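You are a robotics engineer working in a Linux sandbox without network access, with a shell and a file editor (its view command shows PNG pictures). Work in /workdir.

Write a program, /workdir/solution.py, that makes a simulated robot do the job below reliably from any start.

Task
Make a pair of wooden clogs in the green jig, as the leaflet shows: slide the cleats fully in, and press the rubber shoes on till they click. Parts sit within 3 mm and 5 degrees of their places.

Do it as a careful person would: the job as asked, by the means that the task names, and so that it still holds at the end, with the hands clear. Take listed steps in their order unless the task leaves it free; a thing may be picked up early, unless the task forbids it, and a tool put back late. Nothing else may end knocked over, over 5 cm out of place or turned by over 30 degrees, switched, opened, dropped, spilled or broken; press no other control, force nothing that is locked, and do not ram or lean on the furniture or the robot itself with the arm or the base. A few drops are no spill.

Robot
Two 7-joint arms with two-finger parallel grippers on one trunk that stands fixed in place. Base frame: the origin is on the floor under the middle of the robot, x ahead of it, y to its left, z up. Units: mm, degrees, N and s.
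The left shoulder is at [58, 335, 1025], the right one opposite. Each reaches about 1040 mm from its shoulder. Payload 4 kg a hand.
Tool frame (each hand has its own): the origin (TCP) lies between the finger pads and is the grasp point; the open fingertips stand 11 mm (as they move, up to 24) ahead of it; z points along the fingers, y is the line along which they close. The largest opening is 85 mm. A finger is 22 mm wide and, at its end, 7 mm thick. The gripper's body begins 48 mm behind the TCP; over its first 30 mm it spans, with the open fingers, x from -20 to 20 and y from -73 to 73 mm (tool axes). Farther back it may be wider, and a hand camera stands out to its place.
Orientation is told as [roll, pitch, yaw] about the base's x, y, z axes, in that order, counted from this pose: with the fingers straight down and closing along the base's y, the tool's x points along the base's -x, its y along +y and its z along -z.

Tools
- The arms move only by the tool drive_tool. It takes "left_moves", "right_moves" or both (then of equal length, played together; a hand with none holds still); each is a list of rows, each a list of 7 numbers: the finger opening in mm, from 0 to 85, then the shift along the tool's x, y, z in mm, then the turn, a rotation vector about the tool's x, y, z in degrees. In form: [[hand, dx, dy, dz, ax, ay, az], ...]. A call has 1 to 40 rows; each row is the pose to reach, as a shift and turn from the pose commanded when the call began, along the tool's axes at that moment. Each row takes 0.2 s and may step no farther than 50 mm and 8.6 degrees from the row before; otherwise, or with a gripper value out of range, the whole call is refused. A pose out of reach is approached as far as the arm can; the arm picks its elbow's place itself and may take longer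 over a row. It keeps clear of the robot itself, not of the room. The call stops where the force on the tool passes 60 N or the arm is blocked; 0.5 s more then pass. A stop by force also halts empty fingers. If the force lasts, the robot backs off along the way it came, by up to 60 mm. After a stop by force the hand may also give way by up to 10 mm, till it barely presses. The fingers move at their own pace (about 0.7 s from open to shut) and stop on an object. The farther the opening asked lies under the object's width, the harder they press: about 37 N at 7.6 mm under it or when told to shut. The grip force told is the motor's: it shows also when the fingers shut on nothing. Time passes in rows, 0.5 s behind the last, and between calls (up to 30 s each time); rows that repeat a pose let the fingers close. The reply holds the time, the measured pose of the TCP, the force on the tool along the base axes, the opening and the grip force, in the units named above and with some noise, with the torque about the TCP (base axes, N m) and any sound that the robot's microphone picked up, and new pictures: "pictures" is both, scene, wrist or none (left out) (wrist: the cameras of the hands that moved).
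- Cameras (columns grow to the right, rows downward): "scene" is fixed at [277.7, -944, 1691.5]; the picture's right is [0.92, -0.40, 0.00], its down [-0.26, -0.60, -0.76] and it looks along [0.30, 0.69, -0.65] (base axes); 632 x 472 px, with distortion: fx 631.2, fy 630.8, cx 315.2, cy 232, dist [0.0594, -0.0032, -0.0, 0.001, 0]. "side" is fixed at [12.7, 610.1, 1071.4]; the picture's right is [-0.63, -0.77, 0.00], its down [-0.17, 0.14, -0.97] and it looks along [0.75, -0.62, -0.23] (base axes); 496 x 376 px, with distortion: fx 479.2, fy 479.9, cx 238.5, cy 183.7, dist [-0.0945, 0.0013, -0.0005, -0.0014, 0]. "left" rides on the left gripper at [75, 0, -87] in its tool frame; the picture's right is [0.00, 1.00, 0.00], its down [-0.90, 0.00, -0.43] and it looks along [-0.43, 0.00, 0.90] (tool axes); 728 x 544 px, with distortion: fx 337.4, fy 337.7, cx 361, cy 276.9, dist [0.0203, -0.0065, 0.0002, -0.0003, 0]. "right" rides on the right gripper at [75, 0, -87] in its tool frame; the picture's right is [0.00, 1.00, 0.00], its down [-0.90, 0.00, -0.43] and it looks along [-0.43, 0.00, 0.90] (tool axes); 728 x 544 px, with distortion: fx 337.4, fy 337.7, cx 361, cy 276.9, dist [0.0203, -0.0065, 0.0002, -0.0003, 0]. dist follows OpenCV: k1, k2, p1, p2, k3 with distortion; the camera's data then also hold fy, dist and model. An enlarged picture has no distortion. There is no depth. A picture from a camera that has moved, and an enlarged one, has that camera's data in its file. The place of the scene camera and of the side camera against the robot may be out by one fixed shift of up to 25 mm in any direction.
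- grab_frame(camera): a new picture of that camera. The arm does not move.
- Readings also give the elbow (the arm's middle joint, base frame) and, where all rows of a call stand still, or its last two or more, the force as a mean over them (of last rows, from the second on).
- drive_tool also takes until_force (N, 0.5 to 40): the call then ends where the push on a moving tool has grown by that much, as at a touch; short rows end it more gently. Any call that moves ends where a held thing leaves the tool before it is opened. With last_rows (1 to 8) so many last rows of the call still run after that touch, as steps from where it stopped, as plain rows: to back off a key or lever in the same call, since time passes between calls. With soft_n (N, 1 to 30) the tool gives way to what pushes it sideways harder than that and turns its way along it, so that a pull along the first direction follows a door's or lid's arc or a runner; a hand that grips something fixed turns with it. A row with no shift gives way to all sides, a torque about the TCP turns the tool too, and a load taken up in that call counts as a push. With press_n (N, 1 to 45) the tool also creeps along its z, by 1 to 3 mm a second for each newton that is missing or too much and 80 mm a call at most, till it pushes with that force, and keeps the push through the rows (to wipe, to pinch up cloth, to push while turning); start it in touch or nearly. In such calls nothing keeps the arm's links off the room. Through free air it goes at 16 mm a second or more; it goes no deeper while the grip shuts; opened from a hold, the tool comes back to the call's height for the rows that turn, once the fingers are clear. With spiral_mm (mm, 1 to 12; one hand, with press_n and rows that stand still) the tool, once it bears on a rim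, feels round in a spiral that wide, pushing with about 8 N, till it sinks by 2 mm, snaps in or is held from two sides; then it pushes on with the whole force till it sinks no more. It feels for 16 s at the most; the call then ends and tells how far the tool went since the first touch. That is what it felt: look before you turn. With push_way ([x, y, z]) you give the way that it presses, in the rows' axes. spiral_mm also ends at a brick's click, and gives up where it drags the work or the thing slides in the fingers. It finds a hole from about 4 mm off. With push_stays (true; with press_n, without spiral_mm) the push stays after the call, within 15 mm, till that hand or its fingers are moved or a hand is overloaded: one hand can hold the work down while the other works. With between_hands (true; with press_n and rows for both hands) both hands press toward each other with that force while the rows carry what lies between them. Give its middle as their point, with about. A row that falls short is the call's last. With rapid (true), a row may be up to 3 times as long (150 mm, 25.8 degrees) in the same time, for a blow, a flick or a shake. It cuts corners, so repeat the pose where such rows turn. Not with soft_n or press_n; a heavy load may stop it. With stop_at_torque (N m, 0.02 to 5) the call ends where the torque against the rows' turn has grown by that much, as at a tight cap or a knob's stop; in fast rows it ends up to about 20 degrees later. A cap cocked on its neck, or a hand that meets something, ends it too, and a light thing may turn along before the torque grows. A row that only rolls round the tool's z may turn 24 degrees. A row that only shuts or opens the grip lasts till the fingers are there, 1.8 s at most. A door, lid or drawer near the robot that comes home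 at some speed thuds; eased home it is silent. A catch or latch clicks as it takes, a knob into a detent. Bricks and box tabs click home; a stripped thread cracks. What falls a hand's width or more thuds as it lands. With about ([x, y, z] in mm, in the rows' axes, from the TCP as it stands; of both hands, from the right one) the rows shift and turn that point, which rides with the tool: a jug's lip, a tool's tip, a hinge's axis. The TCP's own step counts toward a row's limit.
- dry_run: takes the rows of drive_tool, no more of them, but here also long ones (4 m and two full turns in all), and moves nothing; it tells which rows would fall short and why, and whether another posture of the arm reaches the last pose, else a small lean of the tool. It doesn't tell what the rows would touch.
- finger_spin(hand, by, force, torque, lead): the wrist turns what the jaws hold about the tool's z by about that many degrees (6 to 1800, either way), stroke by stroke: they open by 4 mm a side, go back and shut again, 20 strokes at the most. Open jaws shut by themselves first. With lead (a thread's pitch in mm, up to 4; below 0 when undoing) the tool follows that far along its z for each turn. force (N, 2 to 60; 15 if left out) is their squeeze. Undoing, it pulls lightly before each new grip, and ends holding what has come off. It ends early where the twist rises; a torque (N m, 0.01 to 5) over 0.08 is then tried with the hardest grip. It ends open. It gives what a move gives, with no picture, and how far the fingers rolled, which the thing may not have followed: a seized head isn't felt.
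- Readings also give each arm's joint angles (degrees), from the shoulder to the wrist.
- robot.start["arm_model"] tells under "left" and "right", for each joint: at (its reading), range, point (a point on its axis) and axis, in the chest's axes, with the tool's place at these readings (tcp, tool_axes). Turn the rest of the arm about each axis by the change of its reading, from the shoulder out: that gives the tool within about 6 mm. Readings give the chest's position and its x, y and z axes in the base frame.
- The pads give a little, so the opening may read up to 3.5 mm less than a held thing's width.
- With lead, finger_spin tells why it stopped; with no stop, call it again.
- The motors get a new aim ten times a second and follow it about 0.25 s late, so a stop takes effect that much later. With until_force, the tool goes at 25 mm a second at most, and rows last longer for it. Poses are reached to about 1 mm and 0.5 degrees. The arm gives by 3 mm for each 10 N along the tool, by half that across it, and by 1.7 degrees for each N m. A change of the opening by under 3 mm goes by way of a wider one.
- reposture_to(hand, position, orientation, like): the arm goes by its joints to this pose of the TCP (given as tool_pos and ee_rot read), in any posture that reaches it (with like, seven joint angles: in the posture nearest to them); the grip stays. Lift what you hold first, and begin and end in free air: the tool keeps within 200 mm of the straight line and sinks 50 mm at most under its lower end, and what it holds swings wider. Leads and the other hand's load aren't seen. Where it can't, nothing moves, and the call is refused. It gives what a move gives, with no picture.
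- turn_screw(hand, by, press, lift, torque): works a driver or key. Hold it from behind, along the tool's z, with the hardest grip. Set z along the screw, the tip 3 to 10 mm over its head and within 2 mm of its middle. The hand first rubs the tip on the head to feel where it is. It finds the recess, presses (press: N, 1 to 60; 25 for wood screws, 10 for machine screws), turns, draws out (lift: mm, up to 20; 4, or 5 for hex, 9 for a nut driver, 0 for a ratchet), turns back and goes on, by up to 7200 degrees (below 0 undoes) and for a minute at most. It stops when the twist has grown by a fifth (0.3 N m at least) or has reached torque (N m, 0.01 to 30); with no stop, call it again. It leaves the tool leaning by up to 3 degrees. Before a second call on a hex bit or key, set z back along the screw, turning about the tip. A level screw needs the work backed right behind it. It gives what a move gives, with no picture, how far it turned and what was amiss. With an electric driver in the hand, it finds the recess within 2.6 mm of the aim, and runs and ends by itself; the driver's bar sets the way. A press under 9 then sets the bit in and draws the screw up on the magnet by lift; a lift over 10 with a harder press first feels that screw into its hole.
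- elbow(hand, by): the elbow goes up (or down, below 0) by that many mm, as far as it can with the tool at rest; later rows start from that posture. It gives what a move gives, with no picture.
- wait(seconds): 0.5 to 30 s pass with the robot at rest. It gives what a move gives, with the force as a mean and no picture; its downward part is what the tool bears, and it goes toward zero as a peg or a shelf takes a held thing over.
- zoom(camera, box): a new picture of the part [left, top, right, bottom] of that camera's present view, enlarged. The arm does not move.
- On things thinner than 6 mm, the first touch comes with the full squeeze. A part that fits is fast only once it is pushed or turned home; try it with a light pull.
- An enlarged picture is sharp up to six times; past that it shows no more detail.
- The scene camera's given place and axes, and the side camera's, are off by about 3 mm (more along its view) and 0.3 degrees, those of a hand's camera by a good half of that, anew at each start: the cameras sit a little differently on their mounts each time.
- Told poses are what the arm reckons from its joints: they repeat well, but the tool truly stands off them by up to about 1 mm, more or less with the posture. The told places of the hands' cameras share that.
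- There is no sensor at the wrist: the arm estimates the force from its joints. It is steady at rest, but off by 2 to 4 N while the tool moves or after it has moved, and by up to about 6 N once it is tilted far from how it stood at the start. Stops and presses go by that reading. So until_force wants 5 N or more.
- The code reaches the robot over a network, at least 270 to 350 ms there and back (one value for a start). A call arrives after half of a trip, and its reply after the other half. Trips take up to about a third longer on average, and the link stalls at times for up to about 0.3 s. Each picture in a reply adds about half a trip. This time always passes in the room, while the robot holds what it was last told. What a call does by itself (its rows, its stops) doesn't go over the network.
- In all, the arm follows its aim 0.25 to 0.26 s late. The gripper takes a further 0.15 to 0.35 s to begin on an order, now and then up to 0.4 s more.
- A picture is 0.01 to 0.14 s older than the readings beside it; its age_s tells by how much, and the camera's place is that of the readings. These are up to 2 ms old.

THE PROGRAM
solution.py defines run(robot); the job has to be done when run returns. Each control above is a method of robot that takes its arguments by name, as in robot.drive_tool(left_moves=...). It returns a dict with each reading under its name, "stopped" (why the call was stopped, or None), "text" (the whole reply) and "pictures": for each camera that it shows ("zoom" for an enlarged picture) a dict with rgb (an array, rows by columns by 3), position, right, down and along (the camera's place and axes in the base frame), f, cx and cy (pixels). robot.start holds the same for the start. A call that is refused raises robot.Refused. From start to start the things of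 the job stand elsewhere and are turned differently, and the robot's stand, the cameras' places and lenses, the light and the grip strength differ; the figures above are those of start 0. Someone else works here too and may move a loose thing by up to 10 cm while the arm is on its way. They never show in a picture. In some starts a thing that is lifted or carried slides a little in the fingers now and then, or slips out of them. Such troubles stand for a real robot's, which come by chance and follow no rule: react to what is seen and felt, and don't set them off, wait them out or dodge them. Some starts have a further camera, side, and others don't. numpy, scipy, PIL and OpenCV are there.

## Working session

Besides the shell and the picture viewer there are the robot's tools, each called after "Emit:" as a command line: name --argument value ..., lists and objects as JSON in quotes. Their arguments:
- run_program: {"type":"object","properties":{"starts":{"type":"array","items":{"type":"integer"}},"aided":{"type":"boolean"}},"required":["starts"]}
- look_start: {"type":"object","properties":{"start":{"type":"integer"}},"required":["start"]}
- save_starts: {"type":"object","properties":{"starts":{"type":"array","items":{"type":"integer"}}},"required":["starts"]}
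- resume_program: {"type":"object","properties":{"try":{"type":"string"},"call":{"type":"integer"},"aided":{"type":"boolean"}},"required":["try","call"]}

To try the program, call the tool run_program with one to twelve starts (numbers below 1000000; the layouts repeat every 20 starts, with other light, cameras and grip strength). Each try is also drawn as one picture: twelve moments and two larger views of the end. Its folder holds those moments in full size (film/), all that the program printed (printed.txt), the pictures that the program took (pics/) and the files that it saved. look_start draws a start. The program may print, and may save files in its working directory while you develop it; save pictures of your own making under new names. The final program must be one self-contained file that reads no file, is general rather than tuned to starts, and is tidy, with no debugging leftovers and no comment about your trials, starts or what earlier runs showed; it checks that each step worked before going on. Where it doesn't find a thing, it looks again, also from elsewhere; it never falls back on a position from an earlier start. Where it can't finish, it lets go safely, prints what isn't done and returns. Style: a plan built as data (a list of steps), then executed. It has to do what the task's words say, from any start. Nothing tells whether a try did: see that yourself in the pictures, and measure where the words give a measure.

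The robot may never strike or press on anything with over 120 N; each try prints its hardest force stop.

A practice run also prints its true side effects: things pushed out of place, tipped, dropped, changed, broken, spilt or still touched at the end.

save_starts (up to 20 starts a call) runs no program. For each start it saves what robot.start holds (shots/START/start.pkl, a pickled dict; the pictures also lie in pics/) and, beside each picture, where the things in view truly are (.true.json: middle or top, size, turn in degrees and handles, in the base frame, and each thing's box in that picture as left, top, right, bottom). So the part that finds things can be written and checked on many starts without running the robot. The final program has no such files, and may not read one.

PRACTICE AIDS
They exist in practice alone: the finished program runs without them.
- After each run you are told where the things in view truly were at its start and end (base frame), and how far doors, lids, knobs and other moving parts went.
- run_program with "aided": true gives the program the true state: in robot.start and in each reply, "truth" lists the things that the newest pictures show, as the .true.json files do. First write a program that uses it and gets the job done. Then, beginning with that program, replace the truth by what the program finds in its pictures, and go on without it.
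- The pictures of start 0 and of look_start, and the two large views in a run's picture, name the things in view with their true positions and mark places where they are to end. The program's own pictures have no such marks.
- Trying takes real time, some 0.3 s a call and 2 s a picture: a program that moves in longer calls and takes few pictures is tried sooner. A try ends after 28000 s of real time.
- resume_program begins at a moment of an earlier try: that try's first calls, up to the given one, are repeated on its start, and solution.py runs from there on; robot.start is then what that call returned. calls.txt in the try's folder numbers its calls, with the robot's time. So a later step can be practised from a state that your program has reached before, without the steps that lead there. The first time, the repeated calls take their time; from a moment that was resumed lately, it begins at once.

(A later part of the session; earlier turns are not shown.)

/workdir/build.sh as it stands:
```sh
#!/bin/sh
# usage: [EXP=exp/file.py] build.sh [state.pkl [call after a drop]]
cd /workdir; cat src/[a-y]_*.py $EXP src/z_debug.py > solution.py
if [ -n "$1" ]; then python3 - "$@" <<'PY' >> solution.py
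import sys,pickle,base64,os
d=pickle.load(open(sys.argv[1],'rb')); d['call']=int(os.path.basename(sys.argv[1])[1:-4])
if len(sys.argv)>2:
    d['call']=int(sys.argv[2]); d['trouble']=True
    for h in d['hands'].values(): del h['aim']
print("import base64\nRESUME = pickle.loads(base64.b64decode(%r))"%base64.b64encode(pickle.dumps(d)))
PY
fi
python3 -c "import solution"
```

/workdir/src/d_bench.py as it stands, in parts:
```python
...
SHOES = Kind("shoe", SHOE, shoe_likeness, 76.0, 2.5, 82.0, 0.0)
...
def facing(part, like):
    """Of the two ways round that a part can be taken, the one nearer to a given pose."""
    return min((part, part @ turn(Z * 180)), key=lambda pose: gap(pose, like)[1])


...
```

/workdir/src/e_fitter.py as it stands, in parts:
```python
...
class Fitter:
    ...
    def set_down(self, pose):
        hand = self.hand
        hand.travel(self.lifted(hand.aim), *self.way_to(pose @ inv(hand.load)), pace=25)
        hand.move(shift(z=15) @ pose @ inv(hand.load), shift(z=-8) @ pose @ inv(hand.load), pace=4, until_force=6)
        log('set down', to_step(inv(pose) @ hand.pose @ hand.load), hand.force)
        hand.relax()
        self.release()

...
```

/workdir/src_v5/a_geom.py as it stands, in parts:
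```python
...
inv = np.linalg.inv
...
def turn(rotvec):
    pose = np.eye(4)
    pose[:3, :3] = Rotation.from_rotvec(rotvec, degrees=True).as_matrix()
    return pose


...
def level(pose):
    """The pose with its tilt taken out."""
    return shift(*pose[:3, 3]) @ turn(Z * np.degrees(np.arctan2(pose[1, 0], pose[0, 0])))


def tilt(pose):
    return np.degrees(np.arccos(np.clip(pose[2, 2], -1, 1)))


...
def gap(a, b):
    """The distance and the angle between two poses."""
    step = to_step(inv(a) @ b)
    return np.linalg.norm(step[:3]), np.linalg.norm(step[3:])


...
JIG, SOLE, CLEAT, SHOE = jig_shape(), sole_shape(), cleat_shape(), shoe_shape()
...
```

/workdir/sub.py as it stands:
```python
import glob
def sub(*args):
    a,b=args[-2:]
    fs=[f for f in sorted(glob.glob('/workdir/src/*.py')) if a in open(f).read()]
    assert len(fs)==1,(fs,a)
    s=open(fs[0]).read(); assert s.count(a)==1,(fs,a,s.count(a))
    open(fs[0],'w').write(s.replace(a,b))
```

View /tmp/m.png

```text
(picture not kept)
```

```bash
cd /workdir && sed -n 1,150p src/b_vision.py
```

```text
# ---------------------------------------------------------------- pictures

# White has to count as light even in an overexposed picture.
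BRIGHTEST = 190.0


def hue(colours):
    """Redness and yellowness, on a log scale."""
    return -np.diff(np.log(colours + 8))


def hidden(points, eye, solids, margin):
    """Which points have a solid, grown by the margin, between them and the eye."""
    mask = np.zeros(len(points), bool)
    for pose, half in solids:
        start = (points - pose[:3, 3]) @ pose[:3, :3]
        way = (eye - pose[:3, 3]) @ pose[:3, :3] - start
        way[abs(way) < 1e-9] = 1e-9
        a, b = (-half - margin - start) / way, (half + margin - start) / way
        mask |= np.maximum(np.minimum(a, b).max(1), 0) < np.minimum(np.maximum(a, b).min(1), 1)
    return mask


class Fit(namedtuple("Fit", "pose support count evidence")):
    """A fitted pose, the share of its visible edge points that the pictures bear out, their number,
    and by how many those for it outnumber those against it."""

    def good(self, support=0.65, count=25):
        return self.support >= support and self.count >= count


class View:
    """A picture of a hand camera, with the camera's pose, the gripper that stands in its way, and its
    colour cast: the hue of the table, which is the median hue of a picture taken from high up."""

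    def __init__(self, picture, camera, gripper, cast):
        self.image = picture["rgb"].astype(np.float32)
        self.camera, self.eye, self.gripper = camera, camera[:3, 3], gripper
        self.focal = np.array([picture["f"], picture.get("fy", picture["f"])])
        self.centre = np.array([picture["cx"], picture["cy"]])
        self.distortion = picture.get("dist", np.zeros(5))
        self.size = np.array(self.image.shape[1::-1])
        self.brightness = min(np.median(self.image[:self.size[1] // 2, :, 1]), BRIGHTEST)
        self.cast = np.median(hue(self.image), axis=(0, 1)) if cast is None else cast

    def project(self, points):
        local = (points - self.eye) @ self.camera[:3, :3]
        x, y = np.moveaxis(local[..., :2] / np.maximum(local[..., 2:], 1.0), -1, 0).clip(-2, 2)
        k1, k2, p1, p2, k3 = self.distortion
        r2 = x * x + y * y
        radial = 1 + r2 * (k1 + r2 * (k2 + r2 * k3))
        bent = [x * radial + 2 * p1 * x * y + p2 * (r2 + 2 * x * x),
                y * radial + 2 * p2 * x * y + p1 * (r2 + 2 * y * y)]
        return np.stack(bent, -1) * self.focal + self.centre

    def colours(self, pixels):
        """The colours at a grid of pixel positions."""
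        pixels = pixels.astype(np.float32)
        return cv2.remap(self.image, pixels[..., 0], pixels[..., 1], cv2.INTER_CUBIC,
                         borderMode=cv2.BORDER_REPLICATE).clip(0, 255)

    def in_frame(self, pixels):
        return ((pixels > 4) & (pixels < self.size - 5)).all(-1)

    def shows(self, points, solids=(), margin=1.5):
        return self.in_frame(self.project(points)) & ~hidden(points, self.eye, [*self.gripper, *solids], margin)

    def edge_points(self, shape, pose, solids=(), margin=1.5):
        """The visible edge points of a shape: their numbers, their pixels, and the edges' normals there."""
        points = apply(pose, shape.points)
        sight = unit(self.eye - points) @ pose[:3, :3]
        facing = np.sort([dot(shape.first, sight), dot(shape.second, sight)], axis=0)
        near = np.linalg.norm(self.eye - points, axis=1) < 0.55 * self.focal[0]
        # An edge is left out where the one beside it would blur into it.
        clear = np.where(shape.second[:, 2] < -0.5, facing[1] > 0.15, facing[1] > 0) & (near | ~shape.faint)
        keep = np.flatnonzero(clear)
        keep = keep[self.shows(points[keep], solids, margin)]
        keep = keep[~hidden(points[keep], self.eye, placed(pose, shape.solids), -0.6)]
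        pixels = self.project(points[keep])
        along = unit(self.project(points[keep] + 0.2 * shape.ways[keep] @ pose[:3, :3].T) - pixels)
        return keep, pixels, along[:, ::-1] * (1, -1)

    def nearest_edges(self, pixels, normals, reach):
        """How far along each normal the picture's edge lies, and whether there is one."""
        steps = np.arange(-reach - 1.5, reach + 1.6, 0.25)
        lines = pixels[:, None] + steps[:, None] * normals[:, None]
        along = normals[:, None, ::-1] * (1, -1)
        profile = sum(self.colours(lines + k * along) for k in (-2, -0.7, 0.7, 2)) / 4
        slope = np.linalg.norm(profile[:, 6:] - profile[:, :-6], axis=2)
        level = profile[:, 3:-3].mean(2)
        before, here, after = slope[:, :-2], slope[:, 1:-1], slope[:, 2:]
        steps = steps[4:-4]
        peaks = (here >= before) & (here > after) & (here > 3 + 0.03 * level[:, 1:-1])
        merit = peaks * np.sqrt(here) * np.exp(-(steps / reach) ** 2)
        rows, best = np.arange(len(pixels)), merit.argmax(1)
        a, b, c = before[rows, best], here[rows, best], after[rows, best]
        return steps[best] + 0.125 * np.clip((a - c) / np.minimum(a - 2 * b + c, -1e-6), -2, 2), merit.max(1) > 0

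    def misfit(self, shape, pose, reach, solids, margin):
        """For each visible edge point: how a step of the pose moves it, how far off the picture's edge
        lies, whether there is one, and whether its own edge runs along the shape's y."""
        keep, pixels, normals = self.edge_points(shape, pose, solids, margin)
        offsets, found = self.nearest_edges(pixels, normals, reach) if len(keep) else (np.zeros(0), keep > 0)
        slopes = [dot(self.project(apply(pose @ from_step(0.01 * step), shape.points[keep])) - pixels, normals) / 0.01
                  for step in np.eye(6)]
        return np.stack(slopes, 1), offsets, found, abs(shape.ways[keep, 1]) > 0.7

    def tints(self, colours):
        """Brightness against the picture's own, and redness and yellowness against the table's, on a log scale."""
        return np.log((colours[..., 1] + 8) / (self.brightness + 8)), *np.moveaxis(hue(colours) - self.cast, -1, 0)

    def plane(self, centre, radius, scale):
        """The picture laid on a level plane: its points, their colours, and which of them show."""
        steps = np.arange(-radius, radius + scale / 2, scale)
        points = grid(steps, steps, [0.0])[:, :, 0] + centre
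        shown = self.shows(points.reshape(-1, 3), margin=2.5).reshape(points.shape[:2])
        return points, self.colours(self.project(points)), shown

    def search(self, shape, height, centre, radius, likeness, most=4, scale=1.5):
        """Rough level poses of a shape near the centre, by its edges at this height and by its colour."""
        points, colours, shown = self.plane(centre + Z * height, radius, scale)
        smooth = cv2.GaussianBlur(np.log(colours + 25), (0, 0), 0.7)
        down, across = np.gradient(smooth, axis=(0, 1))
        edge = ((down + 1j * across) ** 2).sum(-1)
        edge *= shown * np.minimum(np.sqrt(abs(edge)) / 0.08, 1) / (abs(edge) + 1e-9)
        maps = [cv2.GaussianBlur(part.astype(np.float32), (0, 0), 0.8) for part in (edge.real, edge.imag)]
        like = (likeness(self, colours) * shown).astype(np.float32)
        chosen = (abs(shape.points[:, 2] - height) < 2) & ~shape.faint
        outline, ways = shape.points[chosen], shape.ways[chosen]
        span = np.linalg.norm(outline[:, :2], axis=1).max()
        half, yaws, scores = int(span / scale) + 2, np.arange(-90, 90, min(5.0, 250 / span)), []
        for yaw in yaws:
            cells = (apply(turn(Z * yaw), outline)[:, :2] / scale).round().astype(np.int32) + half
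            normals = -(apply(turn(Z * yaw), ways) @ (1, 1j, 0)) ** 2
            kernel, inside = np.zeros((2 * half + 1,) * 2, complex), np.zeros((2 * half + 1,) * 2, np.float32)
            np.add.at(kernel, tuple(cells.T), normals / len(cells))
            cv2.fillConvexPoly(inside, cv2.convexHull(cells[:, ::-1].copy()), 1.0)
            match = [cv2.filter2D(image, -1, weights.astype(np.float32), borderType=cv2.BORDER_CONSTANT)
                     for image, weights in zip([*maps, like], (kernel.real, kernel.imag, inside / inside.sum()))]
            scores.append((match[0] + match[1]) * match[2])
        scores, poses = np.array(scores), []
        while len(poses) < most and scores.max() > 0.1:
            k, i, j = np.unravel_index(scores.argmax(), scores.shape)
            poses.append(shift(*points[i, j] - Z * height) @ turn(Z * yaws[k]))
            scores[:, np.linalg.norm(points - points[i, j], axis=-1) < 12] = 0
        return poses
```

```bash
cd /workdir && python3 - <<'EOF'
from sub import sub
sub('''        self.posture = None  # the arm's joint angles when it was first parked
        self.spare = None    # the spot that the sole has left free on the board
        self.source = None   # where the held part came from
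        self.span = 0.0      # the width that the fingers last closed for
        self.snag = []       # the solids of what the fingers last ran into
        self.tried = []      # the tool's poses in the holds that were used to set parts right
''','''        self.posture = None  # the arm's joint angles when it was first parked
        self.spare = None    # the spot that the sole has left free on the board
        self.source = None   # where the held part came from
        self.laid = None     # where a part was last set down
        self.span = 0.0      # the width that the fingers last closed for
        self.snag = []       # the solids of what the fingers last ran into
        self.tried = []      # the tool's poses in the holds that were used to set parts right
''')
sub('''                    parts.append(level(part) if tilt(part) < 3.5 else part)
''','''                    part = self.as_laid(part) if kind is SHOES else part
                    parts.append(level(part) if tilt(part) < 3.5 else part)
''')
sub('''    def survey(self, kind):''','''    def as_laid(self, shoe):
        """A shoe on its side looks much alike both ways round, but one that was laid so has not turned over."""
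        if self.laid is None or abs(tilt(shoe) - 90) > 20:
            return shoe
        turned = shoe @ SHOE.middle @ turn(Y * 180) @ inv(SHOE.middle)
        return turned if max(gap(facing(turned, self.laid), self.laid)) < 10 else shoe

    def survey(self, kind):''')
sub('''    def set_down(self, pose):
        hand = self.hand
''','''    def set_down(self, pose):
        hand, self.laid = self.hand, pose
''')
EOF
grep -E "INJECT|=====|dropped" runs/039_start131/log.txt | sed -n 14,24p; ls runs/039_start131/s*.pkl
```

```text
[335] ===== right far cleat
[342] INJECT carry 0.55
[345] TROUBLE dropped on purpose
[381] ===== right near shoe
[388] INJECT carry 0.8
[391] TROUBLE dropped on purpose
[1061] ===== right far shoe
[1068] INJECT toss -41 798.1770919880241
[1071] TROUBLE dropped on purpose
[1105] ===== left near shoe
[1112] INJECT carry 0.59
runs/039_start131/s014.pkl
runs/039_start131/s033.pkl
runs/039_start131/s074.pkl
runs/039_start131/s1061.pkl
runs/039_start131/s1105.pkl
runs/039_start131/s1246.pkl
runs/039_start131/s187.pkl
runs/039_start131/s280.pkl
runs/039_start131/s335.pkl
runs/039_start131/s381.pkl
```

```bash
cd /workdir && EXP=exp/e2.py ./build.sh
```

```text
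(no output)
```

Emit:
run_program --starts '[126,131,132,133,134,135,136,137]' --aided true

```text
start 126: the program ran to its end; ended at 2311 s after 755 calls; force stops 0; side effects: none; picture: runs/042_start126/film.png
truly, at the start (base frame, mm): clog sole middle [739.0, 322.0, 757.0], turned -104.0 degrees; dovetailed cleat middle [621.0, 239.0, 765.0], turned -104.0 degrees; dovetailed cleat middle [682.0, 224.0, 765.0], turned -104.0 degrees; clog sole middle [693.0, -384.0, 757.0], turned -102.0 degrees; dovetailed cleat middle [623.0, -258.0, 765.0], turned -102.0 degrees; dovetailed cleat middle [685.0, -272.0, 765.0], turned -102.0 degrees; rubber shoe middle [744.0, 209.0, 755.0], turned -104.0 degrees; rubber shoe middle [805.0, 195.0, 755.0], turned -104.0 degrees; rubber shoe middle [746.0, -285.0, 755.0], turned -102.0 degrees; rubber shoe middle [808.0, -299.0, 755.0], turned -102.0 degrees
truly, at the end (base frame, mm): clog sole middle [706.0, 27.0, 772.0], turned -90.0 degrees; dovetailed cleat middle [660.0, 27.0, 790.0], turned -90.0 degrees; dovetailed cleat middle [752.0, 27.0, 790.0], turned -90.0 degrees; clog sole middle [707.0, -67.0, 772.0], turned -90.0 degrees; dovetailed cleat middle [661.0, -67.0, 790.0], turned -90.0 degrees; dovetailed cleat middle [753.0, -67.0, 790.0], turned 90.0 degrees; rubber shoe middle [752.0, 27.0, 805.0], turned -90.0 degrees; rubber shoe middle [660.0, 27.0, 805.0], turned -90.0 degrees; rubber shoe middle [661.0, -67.0, 805.0], turned -90.0 degrees; rubber shoe middle [753.0, -67.0, 805.0], turned 90.0 degrees; parts board middle [705.0, -328.0, 744.0], turned -102.0 degrees; parts board middle [725.0, 265.0, 744.0], turned -104.0 degrees; clog jig middle [707.0, -20.0, 763.0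], turned -90.0 degrees
left sole: dropped on purpose
left near cleat: dropped on purpose
left near cleat: the fingers missed the cleat
left far cleat: dropped on purpose
right near cleat: dropped on purpose
right far cleat: dropped on purpose
right near shoe: dropped on purpose
right far shoe: dropped on purpose
left near shoe: dropped on purpose
left far shoe: dropped on purpose
Both clogs are finished.

start 131: the program ran to its end; ended at 1924 s after 599 calls; force stops 0; side effects: none; picture: runs/042_start131/film.png
truly, at the start (base frame, mm): clog sole middle [687.0, 300.0, 757.0], turned -93.0 degrees; dovetailed cleat middle [586.0, 198.0, 765.0], turned -93.0 degrees; dovetailed cleat middle [649.0, 194.0, 765.0], turned -93.0 degrees; clog sole middle [736.0, -356.0, 757.0], turned -89.0 degrees; dovetailed cleat middle [639.0, -249.0, 765.0], turned -89.0 degrees; dovetailed cleat middle [702.0, -248.0, 765.0], turned -89.0 degrees; rubber shoe middle [712.0, 191.0, 755.0], turned -93.0 degrees; rubber shoe middle [774.0, 187.0, 755.0], turned -93.0 degrees; rubber shoe middle [765.0, -247.0, 755.0], turned -89.0 degrees; rubber shoe middle [828.0, -246.0, 755.0], turned -89.0 degrees
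truly, at the end (base frame, mm): clog sole middle [706.0, 27.0, 772.0], turned -90.0 degrees; dovetailed cleat middle [752.0, 27.0, 790.0], turned 90.0 degrees; dovetailed cleat middle [660.0, 27.0, 790.0], turned -90.0 degrees; clog sole middle [706.0, -67.0, 772.0], turned -90.0 degrees; dovetailed cleat middle [660.0, -67.0, 790.0], turned -90.0 degrees; dovetailed cleat middle [752.0, -67.0, 790.0], turned -90.0 degrees; rubber shoe middle [660.0, 27.0, 805.0], turned -90.0 degrees; rubber shoe middle [752.0, 27.0, 805.0], turned -90.0 degrees; rubber shoe middle [752.0, -67.0, 805.0], turned 90.0 degrees; rubber shoe middle [660.0, -67.0, 805.0], turned -90.0 degrees; parts board middle [684.0, 242.0, 744.0], turned -93.0 degrees; parts board middle [735.0, -298.0, 744.0], turned -89.0 degrees; clog jig middle [707.0, -20.0, 763.0], turned -90.0 degrees
left sole: dropped on purpose
left near cleat: dropped on purpose
left far cleat: dropped on purpose
right near cleat: dropped on purpose
right far cleat: dropped on purpose
right near shoe: dropped on purpose
right far shoe: dropped on purpose
left near shoe: dropped on purpose
left far shoe: dropped on purpose
Both clogs are finished.

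start 132: the program ran to its end; ended at 2141 s after 712 calls; force stops 0; side effects: none; picture: runs/042_start132/film.png
truly, at the start (base frame, mm): clog sole middle [686.0, 299.0, 757.0], turned -90.0 degrees; dovetailed cleat middle [592.0, 190.0, 765.0], turned -90.0 degrees; dovetailed cleat middle [655.0, 191.0, 765.0], turned -90.0 degrees; clog sole middle [733.0, -362.0, 757.0], turned -78.0 degrees; dovetailed cleat middle [618.0, -276.0, 765.0], turned -78.0 degrees; dovetailed cleat middle [680.0, -263.0, 765.0], turned -78.0 degrees; rubber shoe middle [718.0, 191.0, 755.0], turned -90.0 degrees; rubber shoe middle [781.0, 192.0, 755.0], turned -90.0 degrees; rubber shoe middle [742.0, -250.0, 755.0], turned -78.0 degrees; rubber shoe middle [803.0, -238.0, 755.0], turned -78.0 degrees; parts board middle [687.0, 241.0, 744.0], turned -90.0 degrees; clog jig middle [707.0, -20.0, 763.0], turned -90.0 degrees
truly, at the end (base frame, mm): clog sole middle [706.0, 27.0, 772.0], turned -90.0 degrees; dovetailed cleat middle [752.0, 27.0, 790.0], turned -90.0 degrees; dovetailed cleat middle [660.0, 27.0, 790.0], turned -90.0 degrees; clog sole middle [707.0, -68.0, 772.0], turned -90.0 degrees; dovetailed cleat middle [661.0, -67.0, 790.0], turned -90.0 degrees; dovetailed cleat middle [753.0, -67.0, 790.0], turned -90.0 degrees; rubber shoe middle [660.0, 27.0, 805.0], turned -90.0 degrees; rubber shoe middle [752.0, 27.0, 805.0], turned -90.0 degrees; rubber shoe middle [661.0, -67.0, 805.0], turned -90.0 degrees; rubber shoe middle [753.0, -67.0, 805.0], turned -91.0 degrees; parts board middle [687.0, 241.0, 744.0], turned -90.0 degrees; parts board middle [721.0, -306.0, 744.0], turned -79.0 degrees; clog jig middle [707.0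, -20.0, 763.0], turned -90.0 degrees
right sole: dropped on purpose
left sole: dropped on purpose
left near cleat: dropped on purpose
left far cleat: dropped on purpose
right near cleat: dropped on purpose
right near cleat: the fingers met something on their way to the cleat
right far cleat: dropped on purpose
right near shoe: dropped on purpose
right far shoe: dropped on purpose
left near shoe: dropped on purpose
left far shoe: dropped on purpose
left far shoe: the part slipped out of the fingers
Both clogs are finished.

start 133: the program ran to its end; ended at 2130 s after 661 calls; force stops 0; side effects: none; picture: runs/042_start133/film.png
truly, at the start (base frame, mm): clog sole middle [676.0, 316.0, 757.0], turned -85.0 degrees; dovetailed cleat middle [590.0, 200.0, 765.0], turned -85.0 degrees; dovetailed cleat middle [653.0, 205.0, 765.0], turned -85.0 degrees; clog sole middle [666.0, -357.0, 757.0], turned -98.0 degrees; dovetailed cleat middle [588.0, -236.0, 765.0], turned -98.0 degrees; dovetailed cleat middle [650.0, -246.0, 765.0], turned -98.0 degrees; rubber shoe middle [716.0, 210.0, 755.0], turned -85.0 degrees; rubber shoe middle [779.0, 215.0, 755.0], turned -85.0 degrees; rubber shoe middle [713.0, -255.0, 755.0], turned -98.0 degrees; rubber shoe middle [775.0, -264.0, 755.0], turned -98.0 degrees; parts board middle [675.0, -300.0, 744.0], turned -98.0 degrees; parts board middle [681.0, 258.0, 744.0], turned -85.0 degrees; clog jig middle [707.0, -20.0, 763.0], turned -90.0 degrees
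truly, at the end (base frame, mm): clog sole middle [706.0, 27.0, 772.0], turned -90.0 degrees; dovetailed cleat middle [660.0, 27.0, 790.0], turned -90.0 degrees; dovetailed cleat middle [752.0, 27.0, 790.0], turned 91.0 degrees; clog sole middle [706.0, -67.0, 772.0], turned -90.0 degrees; dovetailed cleat middle [752.0, -67.0, 790.0], turned -90.0 degrees; dovetailed cleat middle [660.0, -67.0, 790.0], turned -90.0 degrees; rubber shoe middle [660.0, 27.0, 805.0], turned -90.0 degrees; rubber shoe middle [752.0, 27.0, 805.0], turned -89.0 degrees; rubber shoe middle [752.0, -67.0, 805.0], turned 90.0 degrees; rubber shoe middle [660.0, -67.0, 805.0], turned -90.0 degrees; parts board middle [675.0, -300.0, 744.0], turned -98.0 degrees; parts board middle [681.0, 258.0, 744.0], turned -85.0 degrees; clog jig middle [706.0, -20.0, 763.0], turned -90.0 degrees
left near cleat: dropped on purpose
left far cleat: dropped on purpose
left far cleat: the part slipped out of the fingers
right near cleat: dropped on purpose
right far cleat: dropped on purpose
right near shoe: dropped on purpose
right far shoe: the part slipped out of the fingers
left near shoe: dropped on purpose
left far shoe: dropped on purpose
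Both clogs are finished.

start 134: the program ran to its end; ended at 1928 s after 625 calls; force stops 0; side effects: none; picture: runs/042_start134/film.png
truly, at the start (base frame, mm): clog sole middle [669.0, 320.0, 757.0], turned -94.0 degrees; dovetailed cleat middle [567.0, 219.0, 765.0], turned -94.0 degrees; dovetailed cleat middle [629.0, 214.0, 765.0], turned -94.0 degrees; clog sole middle [713.0, -409.0, 757.0], turned -94.0 degrees; dovetailed cleat middle [626.0, -295.0, 765.0], turned -94.0 degrees; dovetailed cleat middle [688.0, -299.0, 765.0], turned -94.0 degrees; rubber shoe middle [692.0, 210.0, 755.0], turned -94.0 degrees; rubber shoe middle [755.0, 206.0, 755.0], turned -94.0 degrees; rubber shoe middle [751.0, -304.0, 755.0], turned -94.0 degrees; rubber shoe middle [814.0, -308.0, 755.0], turned -94.0 degrees; parts board middle [665.0, 262.0, 744.0], turned -94.0 degrees
truly, at the end (base frame, mm): clog sole middle [707.0, 27.0, 772.0], turned -90.0 degrees; dovetailed cleat middle [753.0, 27.0, 790.0], turned -90.0 degrees; dovetailed cleat middle [661.0, 27.0, 790.0], turned -91.0 degrees; clog sole middle [707.0, -67.0, 772.0], turned -90.0 degrees; dovetailed cleat middle [661.0, -67.0, 790.0], turned -90.0 degrees; dovetailed cleat middle [752.0, -67.0, 790.0], turned -90.0 degrees; rubber shoe middle [661.0, 27.0, 805.0], turned -91.0 degrees; rubber shoe middle [753.0, 27.0, 805.0], turned 90.0 degrees; rubber shoe middle [661.0, -67.0, 805.0], turned -90.0 degrees; rubber shoe middle [752.0, -67.0, 805.0], turned -90.0 degrees; parts board middle [665.0, 262.0, 744.0], turned -94.0 degrees; parts board middle [717.0, -351.0, 744.0], turned -94.0 degrees; clog jig middle [707.0, -20.0, 763.0], turned -90.0 degrees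; clog leaflet middle [939.0, 45.0, 873.0], turned -89.0 degrees
right sole: dropped on purpose
left near cleat: dropped on purpose
left far cleat: dropped on purpose
right near cleat: dropped on purpose
right far cleat: dropped on purpose
right near shoe: dropped on purpose
right far shoe: no shoe stands ready on the board
right far shoe: dropped on purpose
left near shoe: dropped on purpose
left far shoe: dropped on purpose
Both clogs are finished.

start 135: the program ran to its end; ended at 1998 s after 645 calls; force stops 0; side effects: none; picture: runs/042_start135/film.png
truly, at the start (base frame, mm): clog sole middle [682.0, 330.0, 757.0], turned -84.0 degrees; dovetailed cleat middle [600.0, 212.0, 765.0], turned -84.0 degrees; dovetailed cleat middle [662.0, 219.0, 765.0], turned -84.0 degrees; clog sole middle [700.0, -385.0, 757.0], turned -108.0 degrees; dovetailed cleat middle [645.0, -253.0, 765.0], turned -108.0 degrees; dovetailed cleat middle [704.0, -273.0, 765.0], turned -108.0 degrees; rubber shoe middle [725.0, 226.0, 755.0], turned -84.0 degrees; rubber shoe middle [788.0, 233.0, 755.0], turned -84.0 degrees; rubber shoe middle [764.0, -293.0, 755.0], turned -108.0 degrees; rubber shoe middle [824.0, -312.0, 755.0], turned -108.0 degrees; parts board middle [689.0, 272.0, 744.0], turned -84.0 degrees; parts board middle [719.0, -330.0, 744.0], turned -108.0 degrees; clog jig middle [707.0, -20.0, 763.0], turned -90.0 degrees
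truly, at the end (base frame, mm): clog sole middle [706.0, 27.0, 772.0], turned -90.0 degrees; dovetailed cleat middle [752.0, 27.0, 790.0], turned 90.0 degrees; dovetailed cleat middle [661.0, 27.0, 790.0], turned -90.0 degrees; clog sole middle [706.0, -67.0, 772.0], turned -90.0 degrees; dovetailed cleat middle [753.0, -67.0, 790.0], turned 90.0 degrees; dovetailed cleat middle [660.0, -67.0, 790.0], turned -90.0 degrees; rubber shoe middle [661.0, 27.0, 805.0], turned -90.0 degrees; rubber shoe middle [752.0, 27.0, 805.0], turned 90.0 degrees; rubber shoe middle [660.0, -67.0, 805.0], turned -90.0 degrees; rubber shoe middle [753.0, -67.0, 805.0], turned -90.0 degrees; parts board middle [689.0, 272.0, 744.0], turned -84.0 degrees; parts board middle [719.0, -330.0, 744.0], turned -109.0 degrees; clog jig middle [707.0, -20.0, 763.0], turned -90.0 degrees
left sole: dropped on purpose
left near cleat: dropped on purpose
left far cleat: dropped on purpose
right near cleat: dropped on purpose
right far cleat: dropped on purpose
right near shoe: dropped on purpose
right far shoe: dropped on purpose
left near shoe: dropped on purpose
left far shoe: dropped on purpose
Both clogs are finished.

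start 136: the program ran to its end; ended at 2422 s after 765 calls; force stops 0; side effects: none; picture: runs/042_start136/film.png
truly, at the start (base frame, mm): clog sole middle [713.0, 305.0, 757.0], turned -87.0 degrees; dovetailed cleat middle [622.0, 193.0, 765.0], turned -87.0 degrees; dovetailed cleat middle [685.0, 195.0, 765.0], turned -87.0 degrees; clog sole middle [694.0, -339.0, 757.0], turned -87.0 degrees; dovetailed cleat middle [594.0, -237.0, 765.0], turned -87.0 degrees; dovetailed cleat middle [656.0, -233.0, 765.0], turned -87.0 degrees; rubber shoe middle [748.0, 198.0, 755.0], turned -87.0 degrees; rubber shoe middle [811.0, 201.0, 755.0], turned -87.0 degrees; rubber shoe middle [719.0, -230.0, 755.0], turned -87.0 degrees; rubber shoe middle [782.0, -226.0, 755.0], turned -87.0 degrees; parts board middle [691.0, -281.0, 744.0], turned -87.0 degrees; parts board middle [715.0, 247.0, 744.0], turned -87.0 degrees; clog jig middle [707.0, -20.0, 763.0], turned -90.0 degrees
truly, at the end (base frame, mm): clog sole middle [707.0, 27.0, 772.0], turned -90.0 degrees; dovetailed cleat middle [662.0, 27.0, 790.0], turned -90.0 degrees; dovetailed cleat middle [754.0, 27.0, 790.0], turned -90.0 degrees; clog sole middle [706.0, -67.0, 772.0], turned -90.0 degrees; dovetailed cleat middle [752.0, -67.0, 790.0], turned -90.0 degrees; dovetailed cleat middle [660.0, -67.0, 790.0], turned -90.0 degrees; rubber shoe middle [754.0, 27.0, 805.0], turned -90.0 degrees; rubber shoe middle [662.0, 27.0, 805.0], turned -90.0 degrees; rubber shoe middle [752.0, -67.0, 805.0], turned -90.0 degrees; rubber shoe middle [660.0, -67.0, 805.0], turned -90.0 degrees; parts board middle [691.0, -281.0, 744.0], turned -87.0 degrees; parts board middle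 [715.0, 247.0, 744.0], turned -87.0 degrees; clog jig middle [707.0, -20.0, 763.0], turned -90.0 degrees
left sole: dropped on purpose
left near cleat: dropped on purpose
left far cleat: dropped on purpose
right near cleat: dropped on purpose
right near cleat: the fingers met something on their way to the cleat
right far cleat: dropped on purpose
right near shoe: no shoe stands ready on the board
right near shoe: dropped on purpose
right far shoe: dropped on purpose
left near shoe: dropped on purpose
left far shoe: dropped on purpose
Both clogs are finished.

start 137: the program ran to its end; ended at 3120 s after 946 calls; force stops 0; side effects: none; picture: runs/042_start137/film.png
truly, at the start (base frame, mm): clog sole middle [719.0, 300.0, 757.0], turned -91.0 degrees; dovetailed cleat middle [622.0, 194.0, 765.0], turned -91.0 degrees; dovetailed cleat middle [685.0, 192.0, 765.0], turned -91.0 degrees; clog sole middle [691.0, -364.0, 757.0], turned -83.0 degrees; dovetailed cleat middle [584.0, -268.0, 765.0], turned -83.0 degrees; dovetailed cleat middle [646.0, -261.0, 765.0], turned -83.0 degrees; rubber shoe middle [748.0, 191.0, 755.0], turned -91.0 degrees; rubber shoe middle [811.0, 190.0, 755.0], turned -91.0 degrees; rubber shoe middle [709.0, -253.0, 755.0], turned -83.0 degrees; rubber shoe middle [771.0, -245.0, 755.0], turned -83.0 degrees; parts board middle [684.0, -306.0, 744.0], turned -83.0 degrees; parts board middle [718.0, 242.0, 744.0], turned -91.0 degrees
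truly, at the end (base frame, mm): clog sole middle [706.0, 27.0, 772.0], turned -90.0 degrees; dovetailed cleat middle [661.0, 27.0, 790.0], turned -90.0 degrees; dovetailed cleat middle [752.0, 27.0, 790.0], turned 90.0 degrees; clog sole middle [707.0, -67.0, 772.0], turned -90.0 degrees; dovetailed cleat middle [660.0, -67.0, 790.0], turned -90.0 degrees; dovetailed cleat middle [753.0, -67.0, 790.0], turned -90.0 degrees; rubber shoe middle [752.0, 27.0, 805.0], turned -90.0 degrees; rubber shoe middle [661.0, 27.0, 805.0], turned -90.0 degrees; rubber shoe middle [753.0, -67.0, 805.0], turned -90.0 degrees; rubber shoe middle [660.0, -67.0, 805.0], turned -90.0 degrees; parts board middle [684.0, -306.0, 744.0], turned -83.0 degrees; parts board middle [718.0, 241.0, 744.0], turned -91.0 degrees; clog jig middle [707.0, -20.0, 763.0], turned -90.0 degrees
left near cleat: dropped on purpose
left far cleat: dropped on purpose
right near cleat: dropped on purpose
right far cleat: dropped on purpose
right near shoe: dropped on purpose
right near shoe: the fingers met something on their way to the shoe
right far shoe: dropped on purpose
left near shoe: dropped on purpose
left near shoe: no shoe is in sight that the hand can take
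left far shoe: dropped on purpose
Both clogs are finished.
```

```bash
cd /workdir && python3 final.py && cp solution.py final_v2.py
```

```text
unused: ['_', '__init__', 'run']
lines 1353 long: []
leftovers: []
```

```bash
cd /workdir && grep -n -i -E "start [0-9]|trial|try |tries|debug|practice|earlier|truth|open\(|pickle|log\(|show\(" solution.py; sed -n '/the parts, and ways to hold/,/the bench/p' solution.py; sed -n '/    def as_laid/,/    def observe/p' solution.py; sed -n '/    def set_down/,/the three operations/p' solution.py
```

```text
276:    return -np.diff(np.log(colours + 8))
377:        return np.log((colours[..., 1] + 8) / (self.brightness + 8)), *np.moveaxis(hue(colours) - self.cast, -1, 0)
389:        smooth = cv2.GaussianBlur(np.log(colours + 25), (0, 0), 0.7)
673:    def settle_on(self, goal, tolerance, tries=6):
675:        for _ in range(tries):
# ---------------------------------------------------------------- the parts, and ways to hold them

# width is what the fingers span, tip_height how high their tips take hold, carry_height how high
# the part travels, and slide how far out of its place it is still caught in it.
Kind = namedtuple("Kind", "name shape likeness width tip_height carry_height slide")
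SOLES = Kind("sole", SOLE, sole_likeness, 55.6, 2.5, 57.0, 0.0)
CLEATS = Kind("cleat", CLEAT, cleat_likeness, 70.0, 16.0, 52.0, 68.0)
SHOES = Kind("shoe", SHOE, shoe_likeness, 76.0, 2.5, 82.0, 0.0)

# row is -1 for the groove nearer to the robot and 1 for the farther one. offer brings the held
# part to its place and lines it up; seat pushes it home.
Step = namedtuple("Step", "kind side row offer seat")


class Hold(namedtuple("Hold", "part grip width opening")):
    """A part's pose, the tool's pose in its frame, its width between the pads, and their opening on the way."""

    @property
    def tool(self):
        return self.part @ self.grip


def openings(width):
    """The fingers' opening for taking a thing of this width, and a tighter one for where room is short."""
    return sorted({min(width + room, FULLY_OPEN) for room in (13, 6)}, reverse=True)


def facing(part, like):
    """Of the two ways round that a part can be taken, the one nearer to a given pose."""
    return min((part, part @ turn(Z * 180)), key=lambda pose: gap(pose, like)[1])


def working_holds(kind, part):
    """The holds in which a part can be fitted, the most upright first."""
    for opening, lean in product(openings(kind.width), range(15, 46, 3)):
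        sine, cosine = np.sin(np.radians(lean)), np.cos(np.radians(lean))
        tip = kind.tip_height + 9 * sine
        middle = tip / 2 + kind.shape.half[2]
        grip = shift(z=middle) @ leaning(lean) @ shift(z=(middle - tip) / cosine - fingertip(kind.width))
        yield Hold(facing(part, np.eye(4)), grip, kind.width, opening)


def any_holds(shape, part, skew):
    """The holds in which a part can be lifted as it lies, the firmest first. The fingers close
    askew by the given angle, and so tip the part by as much."""
    found, (middle, half) = [], placed(part, shape.solids)[0]
    for axis, sign in product(range(3), (1, -1)):
        closing, width = sign * middle[:3, axis], 2 * half[axis]
        if width > FULLY_OPEN - 6 or abs(closing[2]) > 0.85:
            continue
        face = apply(middle, grid(*([0] if k == axis else np.arange(1 - half[k], half[k], 2) for k in range(3))))
        square = frame(middle[:3, 3], closing, -Z)
        tipped = square @ turn(X * skew) @ inv(square) @ part
        lost = width / 2 * np.sin(np.radians(abs(skew)))
        for lean, x, depth in product(range(-30, 61, 15), (0, -4, 4, -8, 8, -20, 20), (8, 4, 0, -4, -8, -16)):
            tips = square @ turn(Y * lean) @ shift(x, 0, depth)
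            local = apply(inv(tips), face)
            touched = face[(abs(local[..., 0]) < 10) & (local[..., 2] < -1.5 - lost)]
            if len(touched) >= 10:
                lever = np.linalg.norm(touched.mean(0) - (part @ shape.middle)[:3, 3])
                grip = inv(part) @ tips @ shift(z=-fingertip(width))
                found += [(min(len(touched), 50) - lever - abs(lean - 15) / 10 + 2 * (opening - width),
                           Hold(tipped, grip, width, opening)) for opening in openings(width)]
    return [hold for _, hold in sorted(found, key=lambda pair: -pair[0])]


def resting_poses(kind, spot):
    """Ways to set a part down near a spot, upright first. A sole may also be leant so that it sinks
    flat; the others may go on their side with their top in reach, or on their back."""
    rolls = np.outer((0, 35, -35), X) if kind is SOLES else np.outer((0, -90, 180), Y)
    for roll, yaw, x, end in product(rolls, (0, 30, -30, 60, -60, 90, -90), (0, -45, -90, 45), (0, 180)):
        lie = turn(Z * yaw) @ turn(roll) @ turn(Z * end)
        yield spot @ shift(x, 0, abs(lie[2, :3]) @ kind.shape.half) @ lie @ inv(kind.shape.middle)


def way_out(tool):
    """The steepest way up that leads straight out from between the pads."""
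    return frame(tool[:3, 3], tool[:3, 1], Z)[:3, 2]


def has_room(hold, obstacles, floor):
    """Whether the hand can come down to a hold and close without touching anything."""
    points, way = apply(hold.tool, hand_points(hold.opening, hold.width)), way_out(hold.tool)
    low = points[points[:, 2] < floor + 110]
    return points[:, 2].min() > floor + 0.5 and not any(
        inside(low + lift * way, [solid], 1.0).any() for lift in (0, 8, 16, 30, 50) for solid in obstacles)


# ---------------------------------------------------------------- the bench
    def as_laid(self, shoe):
        """A shoe on its side looks much alike both ways round, but one that was laid so has not turned over."""
        if self.laid is None or abs(tilt(shoe) - 90) > 20:
            return shoe
        turned = shoe @ SHOE.middle @ turn(Y * 180) @ inv(SHOE.middle)
        return turned if max(gap(facing(turned, self.laid), self.laid)) < 10 else shoe

    def survey(self, kind):
        """The poses of this side's loose parts of a kind, however they lie, and the solids of all else."""
        bench, parts, others = self.bench, [], []
        wanted = sum(step[:2] == (kind, self.hand.side) and step not in bench.fitted for step in PLAN)
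        self.hand.grip = FULLY_OPEN
        self.park()
        for ahead, outward in SEARCH_SPOTS:
            centre = apply(bench.jig, (ahead, self.hand.out * outward, 0))
            views = self.views_of(centre + 20 * Z, 280)
            if (ahead, outward) == SEARCH_SPOTS[0]:
                bench.track_jig(views[1], [])
            for other in (SOLES, CLEATS, SHOES):
                if other is not kind:
                    for pose in find_lying(views, other.shape, other.likeness, centre, 220, bench.solids() + others, 3):
                        others += placed(pose, other.shape.solids)
            known = bench.solids() + others + [solid for part in parts for solid in placed(part, kind.shape.solids)]
            rough = find_lying(views, kind.shape, kind.likeness, centre, 220, known, 5)
            for pose in filter(self.is_own, rough):
                if len(parts) >= wanted:
                    break
                middle = (pose @ kind.shape.middle)[:3, 3]
                close = self.views_of(middle, 150, enlarged=True)
                for part in find_lying(close, kind.shape, kind.likeness, np.r_[middle[:2], centre[2]],
                                       kind.shape.half.max() + 15, known, wanted - len(parts), [pose]):
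                    part = self.as_laid(part) if kind is SHOES else part
                    parts.append(level(part) if tilt(part) < 3.5 else part)
                    known += placed(part, kind.shape.solids)
            if len(parts) >= wanted:
                break
        self.park()
        return sorted(parts, key=lambda part: gap(part, bench.jig)[0]), bench.solids() + others + self.snag

    def observe(self, step, resting=False):
    def set_down(self, pose):
        hand, self.laid = self.hand, pose
        hand.travel(self.lifted(hand.aim), *self.way_to(pose @ inv(hand.load)), pace=25)
        hand.move(shift(z=15) @ pose @ inv(hand.load), shift(z=-8) @ pose @ inv(hand.load), pace=4, until_force=6)
        hand.relax()
        self.release()

    def release(self):
        hand = self.hand
        hand.set_grip(max(hand.opening, self.span) + 6.5)
        hand.travel(shift(*45 * way_out(hand.aim)) @ hand.aim, rest=2)

    def set_right(self, kind, holds, obstacles, floor, useless):
        """Moves a part to the spare spot, turning it as far upright as the hand can, and never into
        a pose that has proved useless. Returns whether it could."""
        hand = self.hand
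        holds = [hold for hold in holds if hand.can_take(hold.tool)
                 and has_room(hold, placed(hold.part, kind.shape.solids) + obstacles, floor)]
        holds.sort(key=lambda hold: sum(max(gap(hold.tool, tool)) < 10 for tool in self.tried))
        for goal in resting_poses(kind, self.spare) if self.spare is not None else ():
            if (inside(samples(placed(goal, kind.shape.solids), most=20), obstacles, 8).any()
                    or any(max(gap(facing(goal, pose), pose)) < 15 for pose in useless)):
                continue
            fitting = (hold for hold in holds
                       if all(hand.can_take(between(hold.tool, goal @ hold.grip, share)) for share in (1, 0.5))
                       and has_room(hold._replace(part=goal), obstacles, self.spare[2, 3] + 1))
            hold = next(fitting, None)
            if hold and hand.can_follow([*self.way_to(hold.tool), hold.tool, *self.way_to(hold.tool)[::-1],
                                         *self.way_to(goal @ hold.grip), goal @ hold.grip]):
                self.tried.append(hold.tool)
                self.reach_for(kind, hold)
                self.lift_out(hold)
                self.set_down(goal)
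                return True
        return False

    def retrieve(self, step):
        """After a mishap, finds a hold for the step. Parts that cannot be taken as they lie are set right first."""
        bench, kind, useless = self.bench, step.kind, []
        for _ in range(6):
            parts, solids = self.survey(kind)
            usable = []
            for part in parts:
                holds = self.reachable_holds(step, part)
                if holds and bench.is_caught(step, part):
                    return holds[0]
                obstacles = solids + [solid for other in parts if other is not part
                                      for solid in placed(other, kind.shape.solids)]
                floor = min(samples(placed(part, kind.shape.solids))[:, 2].min(), bench.over_table(BOARD_TOP))
                holds = [hold for hold in holds if tilt(part) < 35 and has_room(hold, obstacles, floor)][:1]
                holds = [hold for hold in holds if self.hand.can_follow(self.way_to(hold.tool))]
                usable += holds
                if not holds:
                    useless.append(part)
                    if any(self.set_right(kind, any_holds(kind.shape, part, skew), obstacles, floor, useless)
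                           for skew in (0, 12, -12)):
                        break
            else:
                if usable:
                    return usable[0]
                break
        raise Trouble(f"no {kind.name} is in sight that the hand can take")

    # ---- the three operations, each begun with the part in the fingers
```

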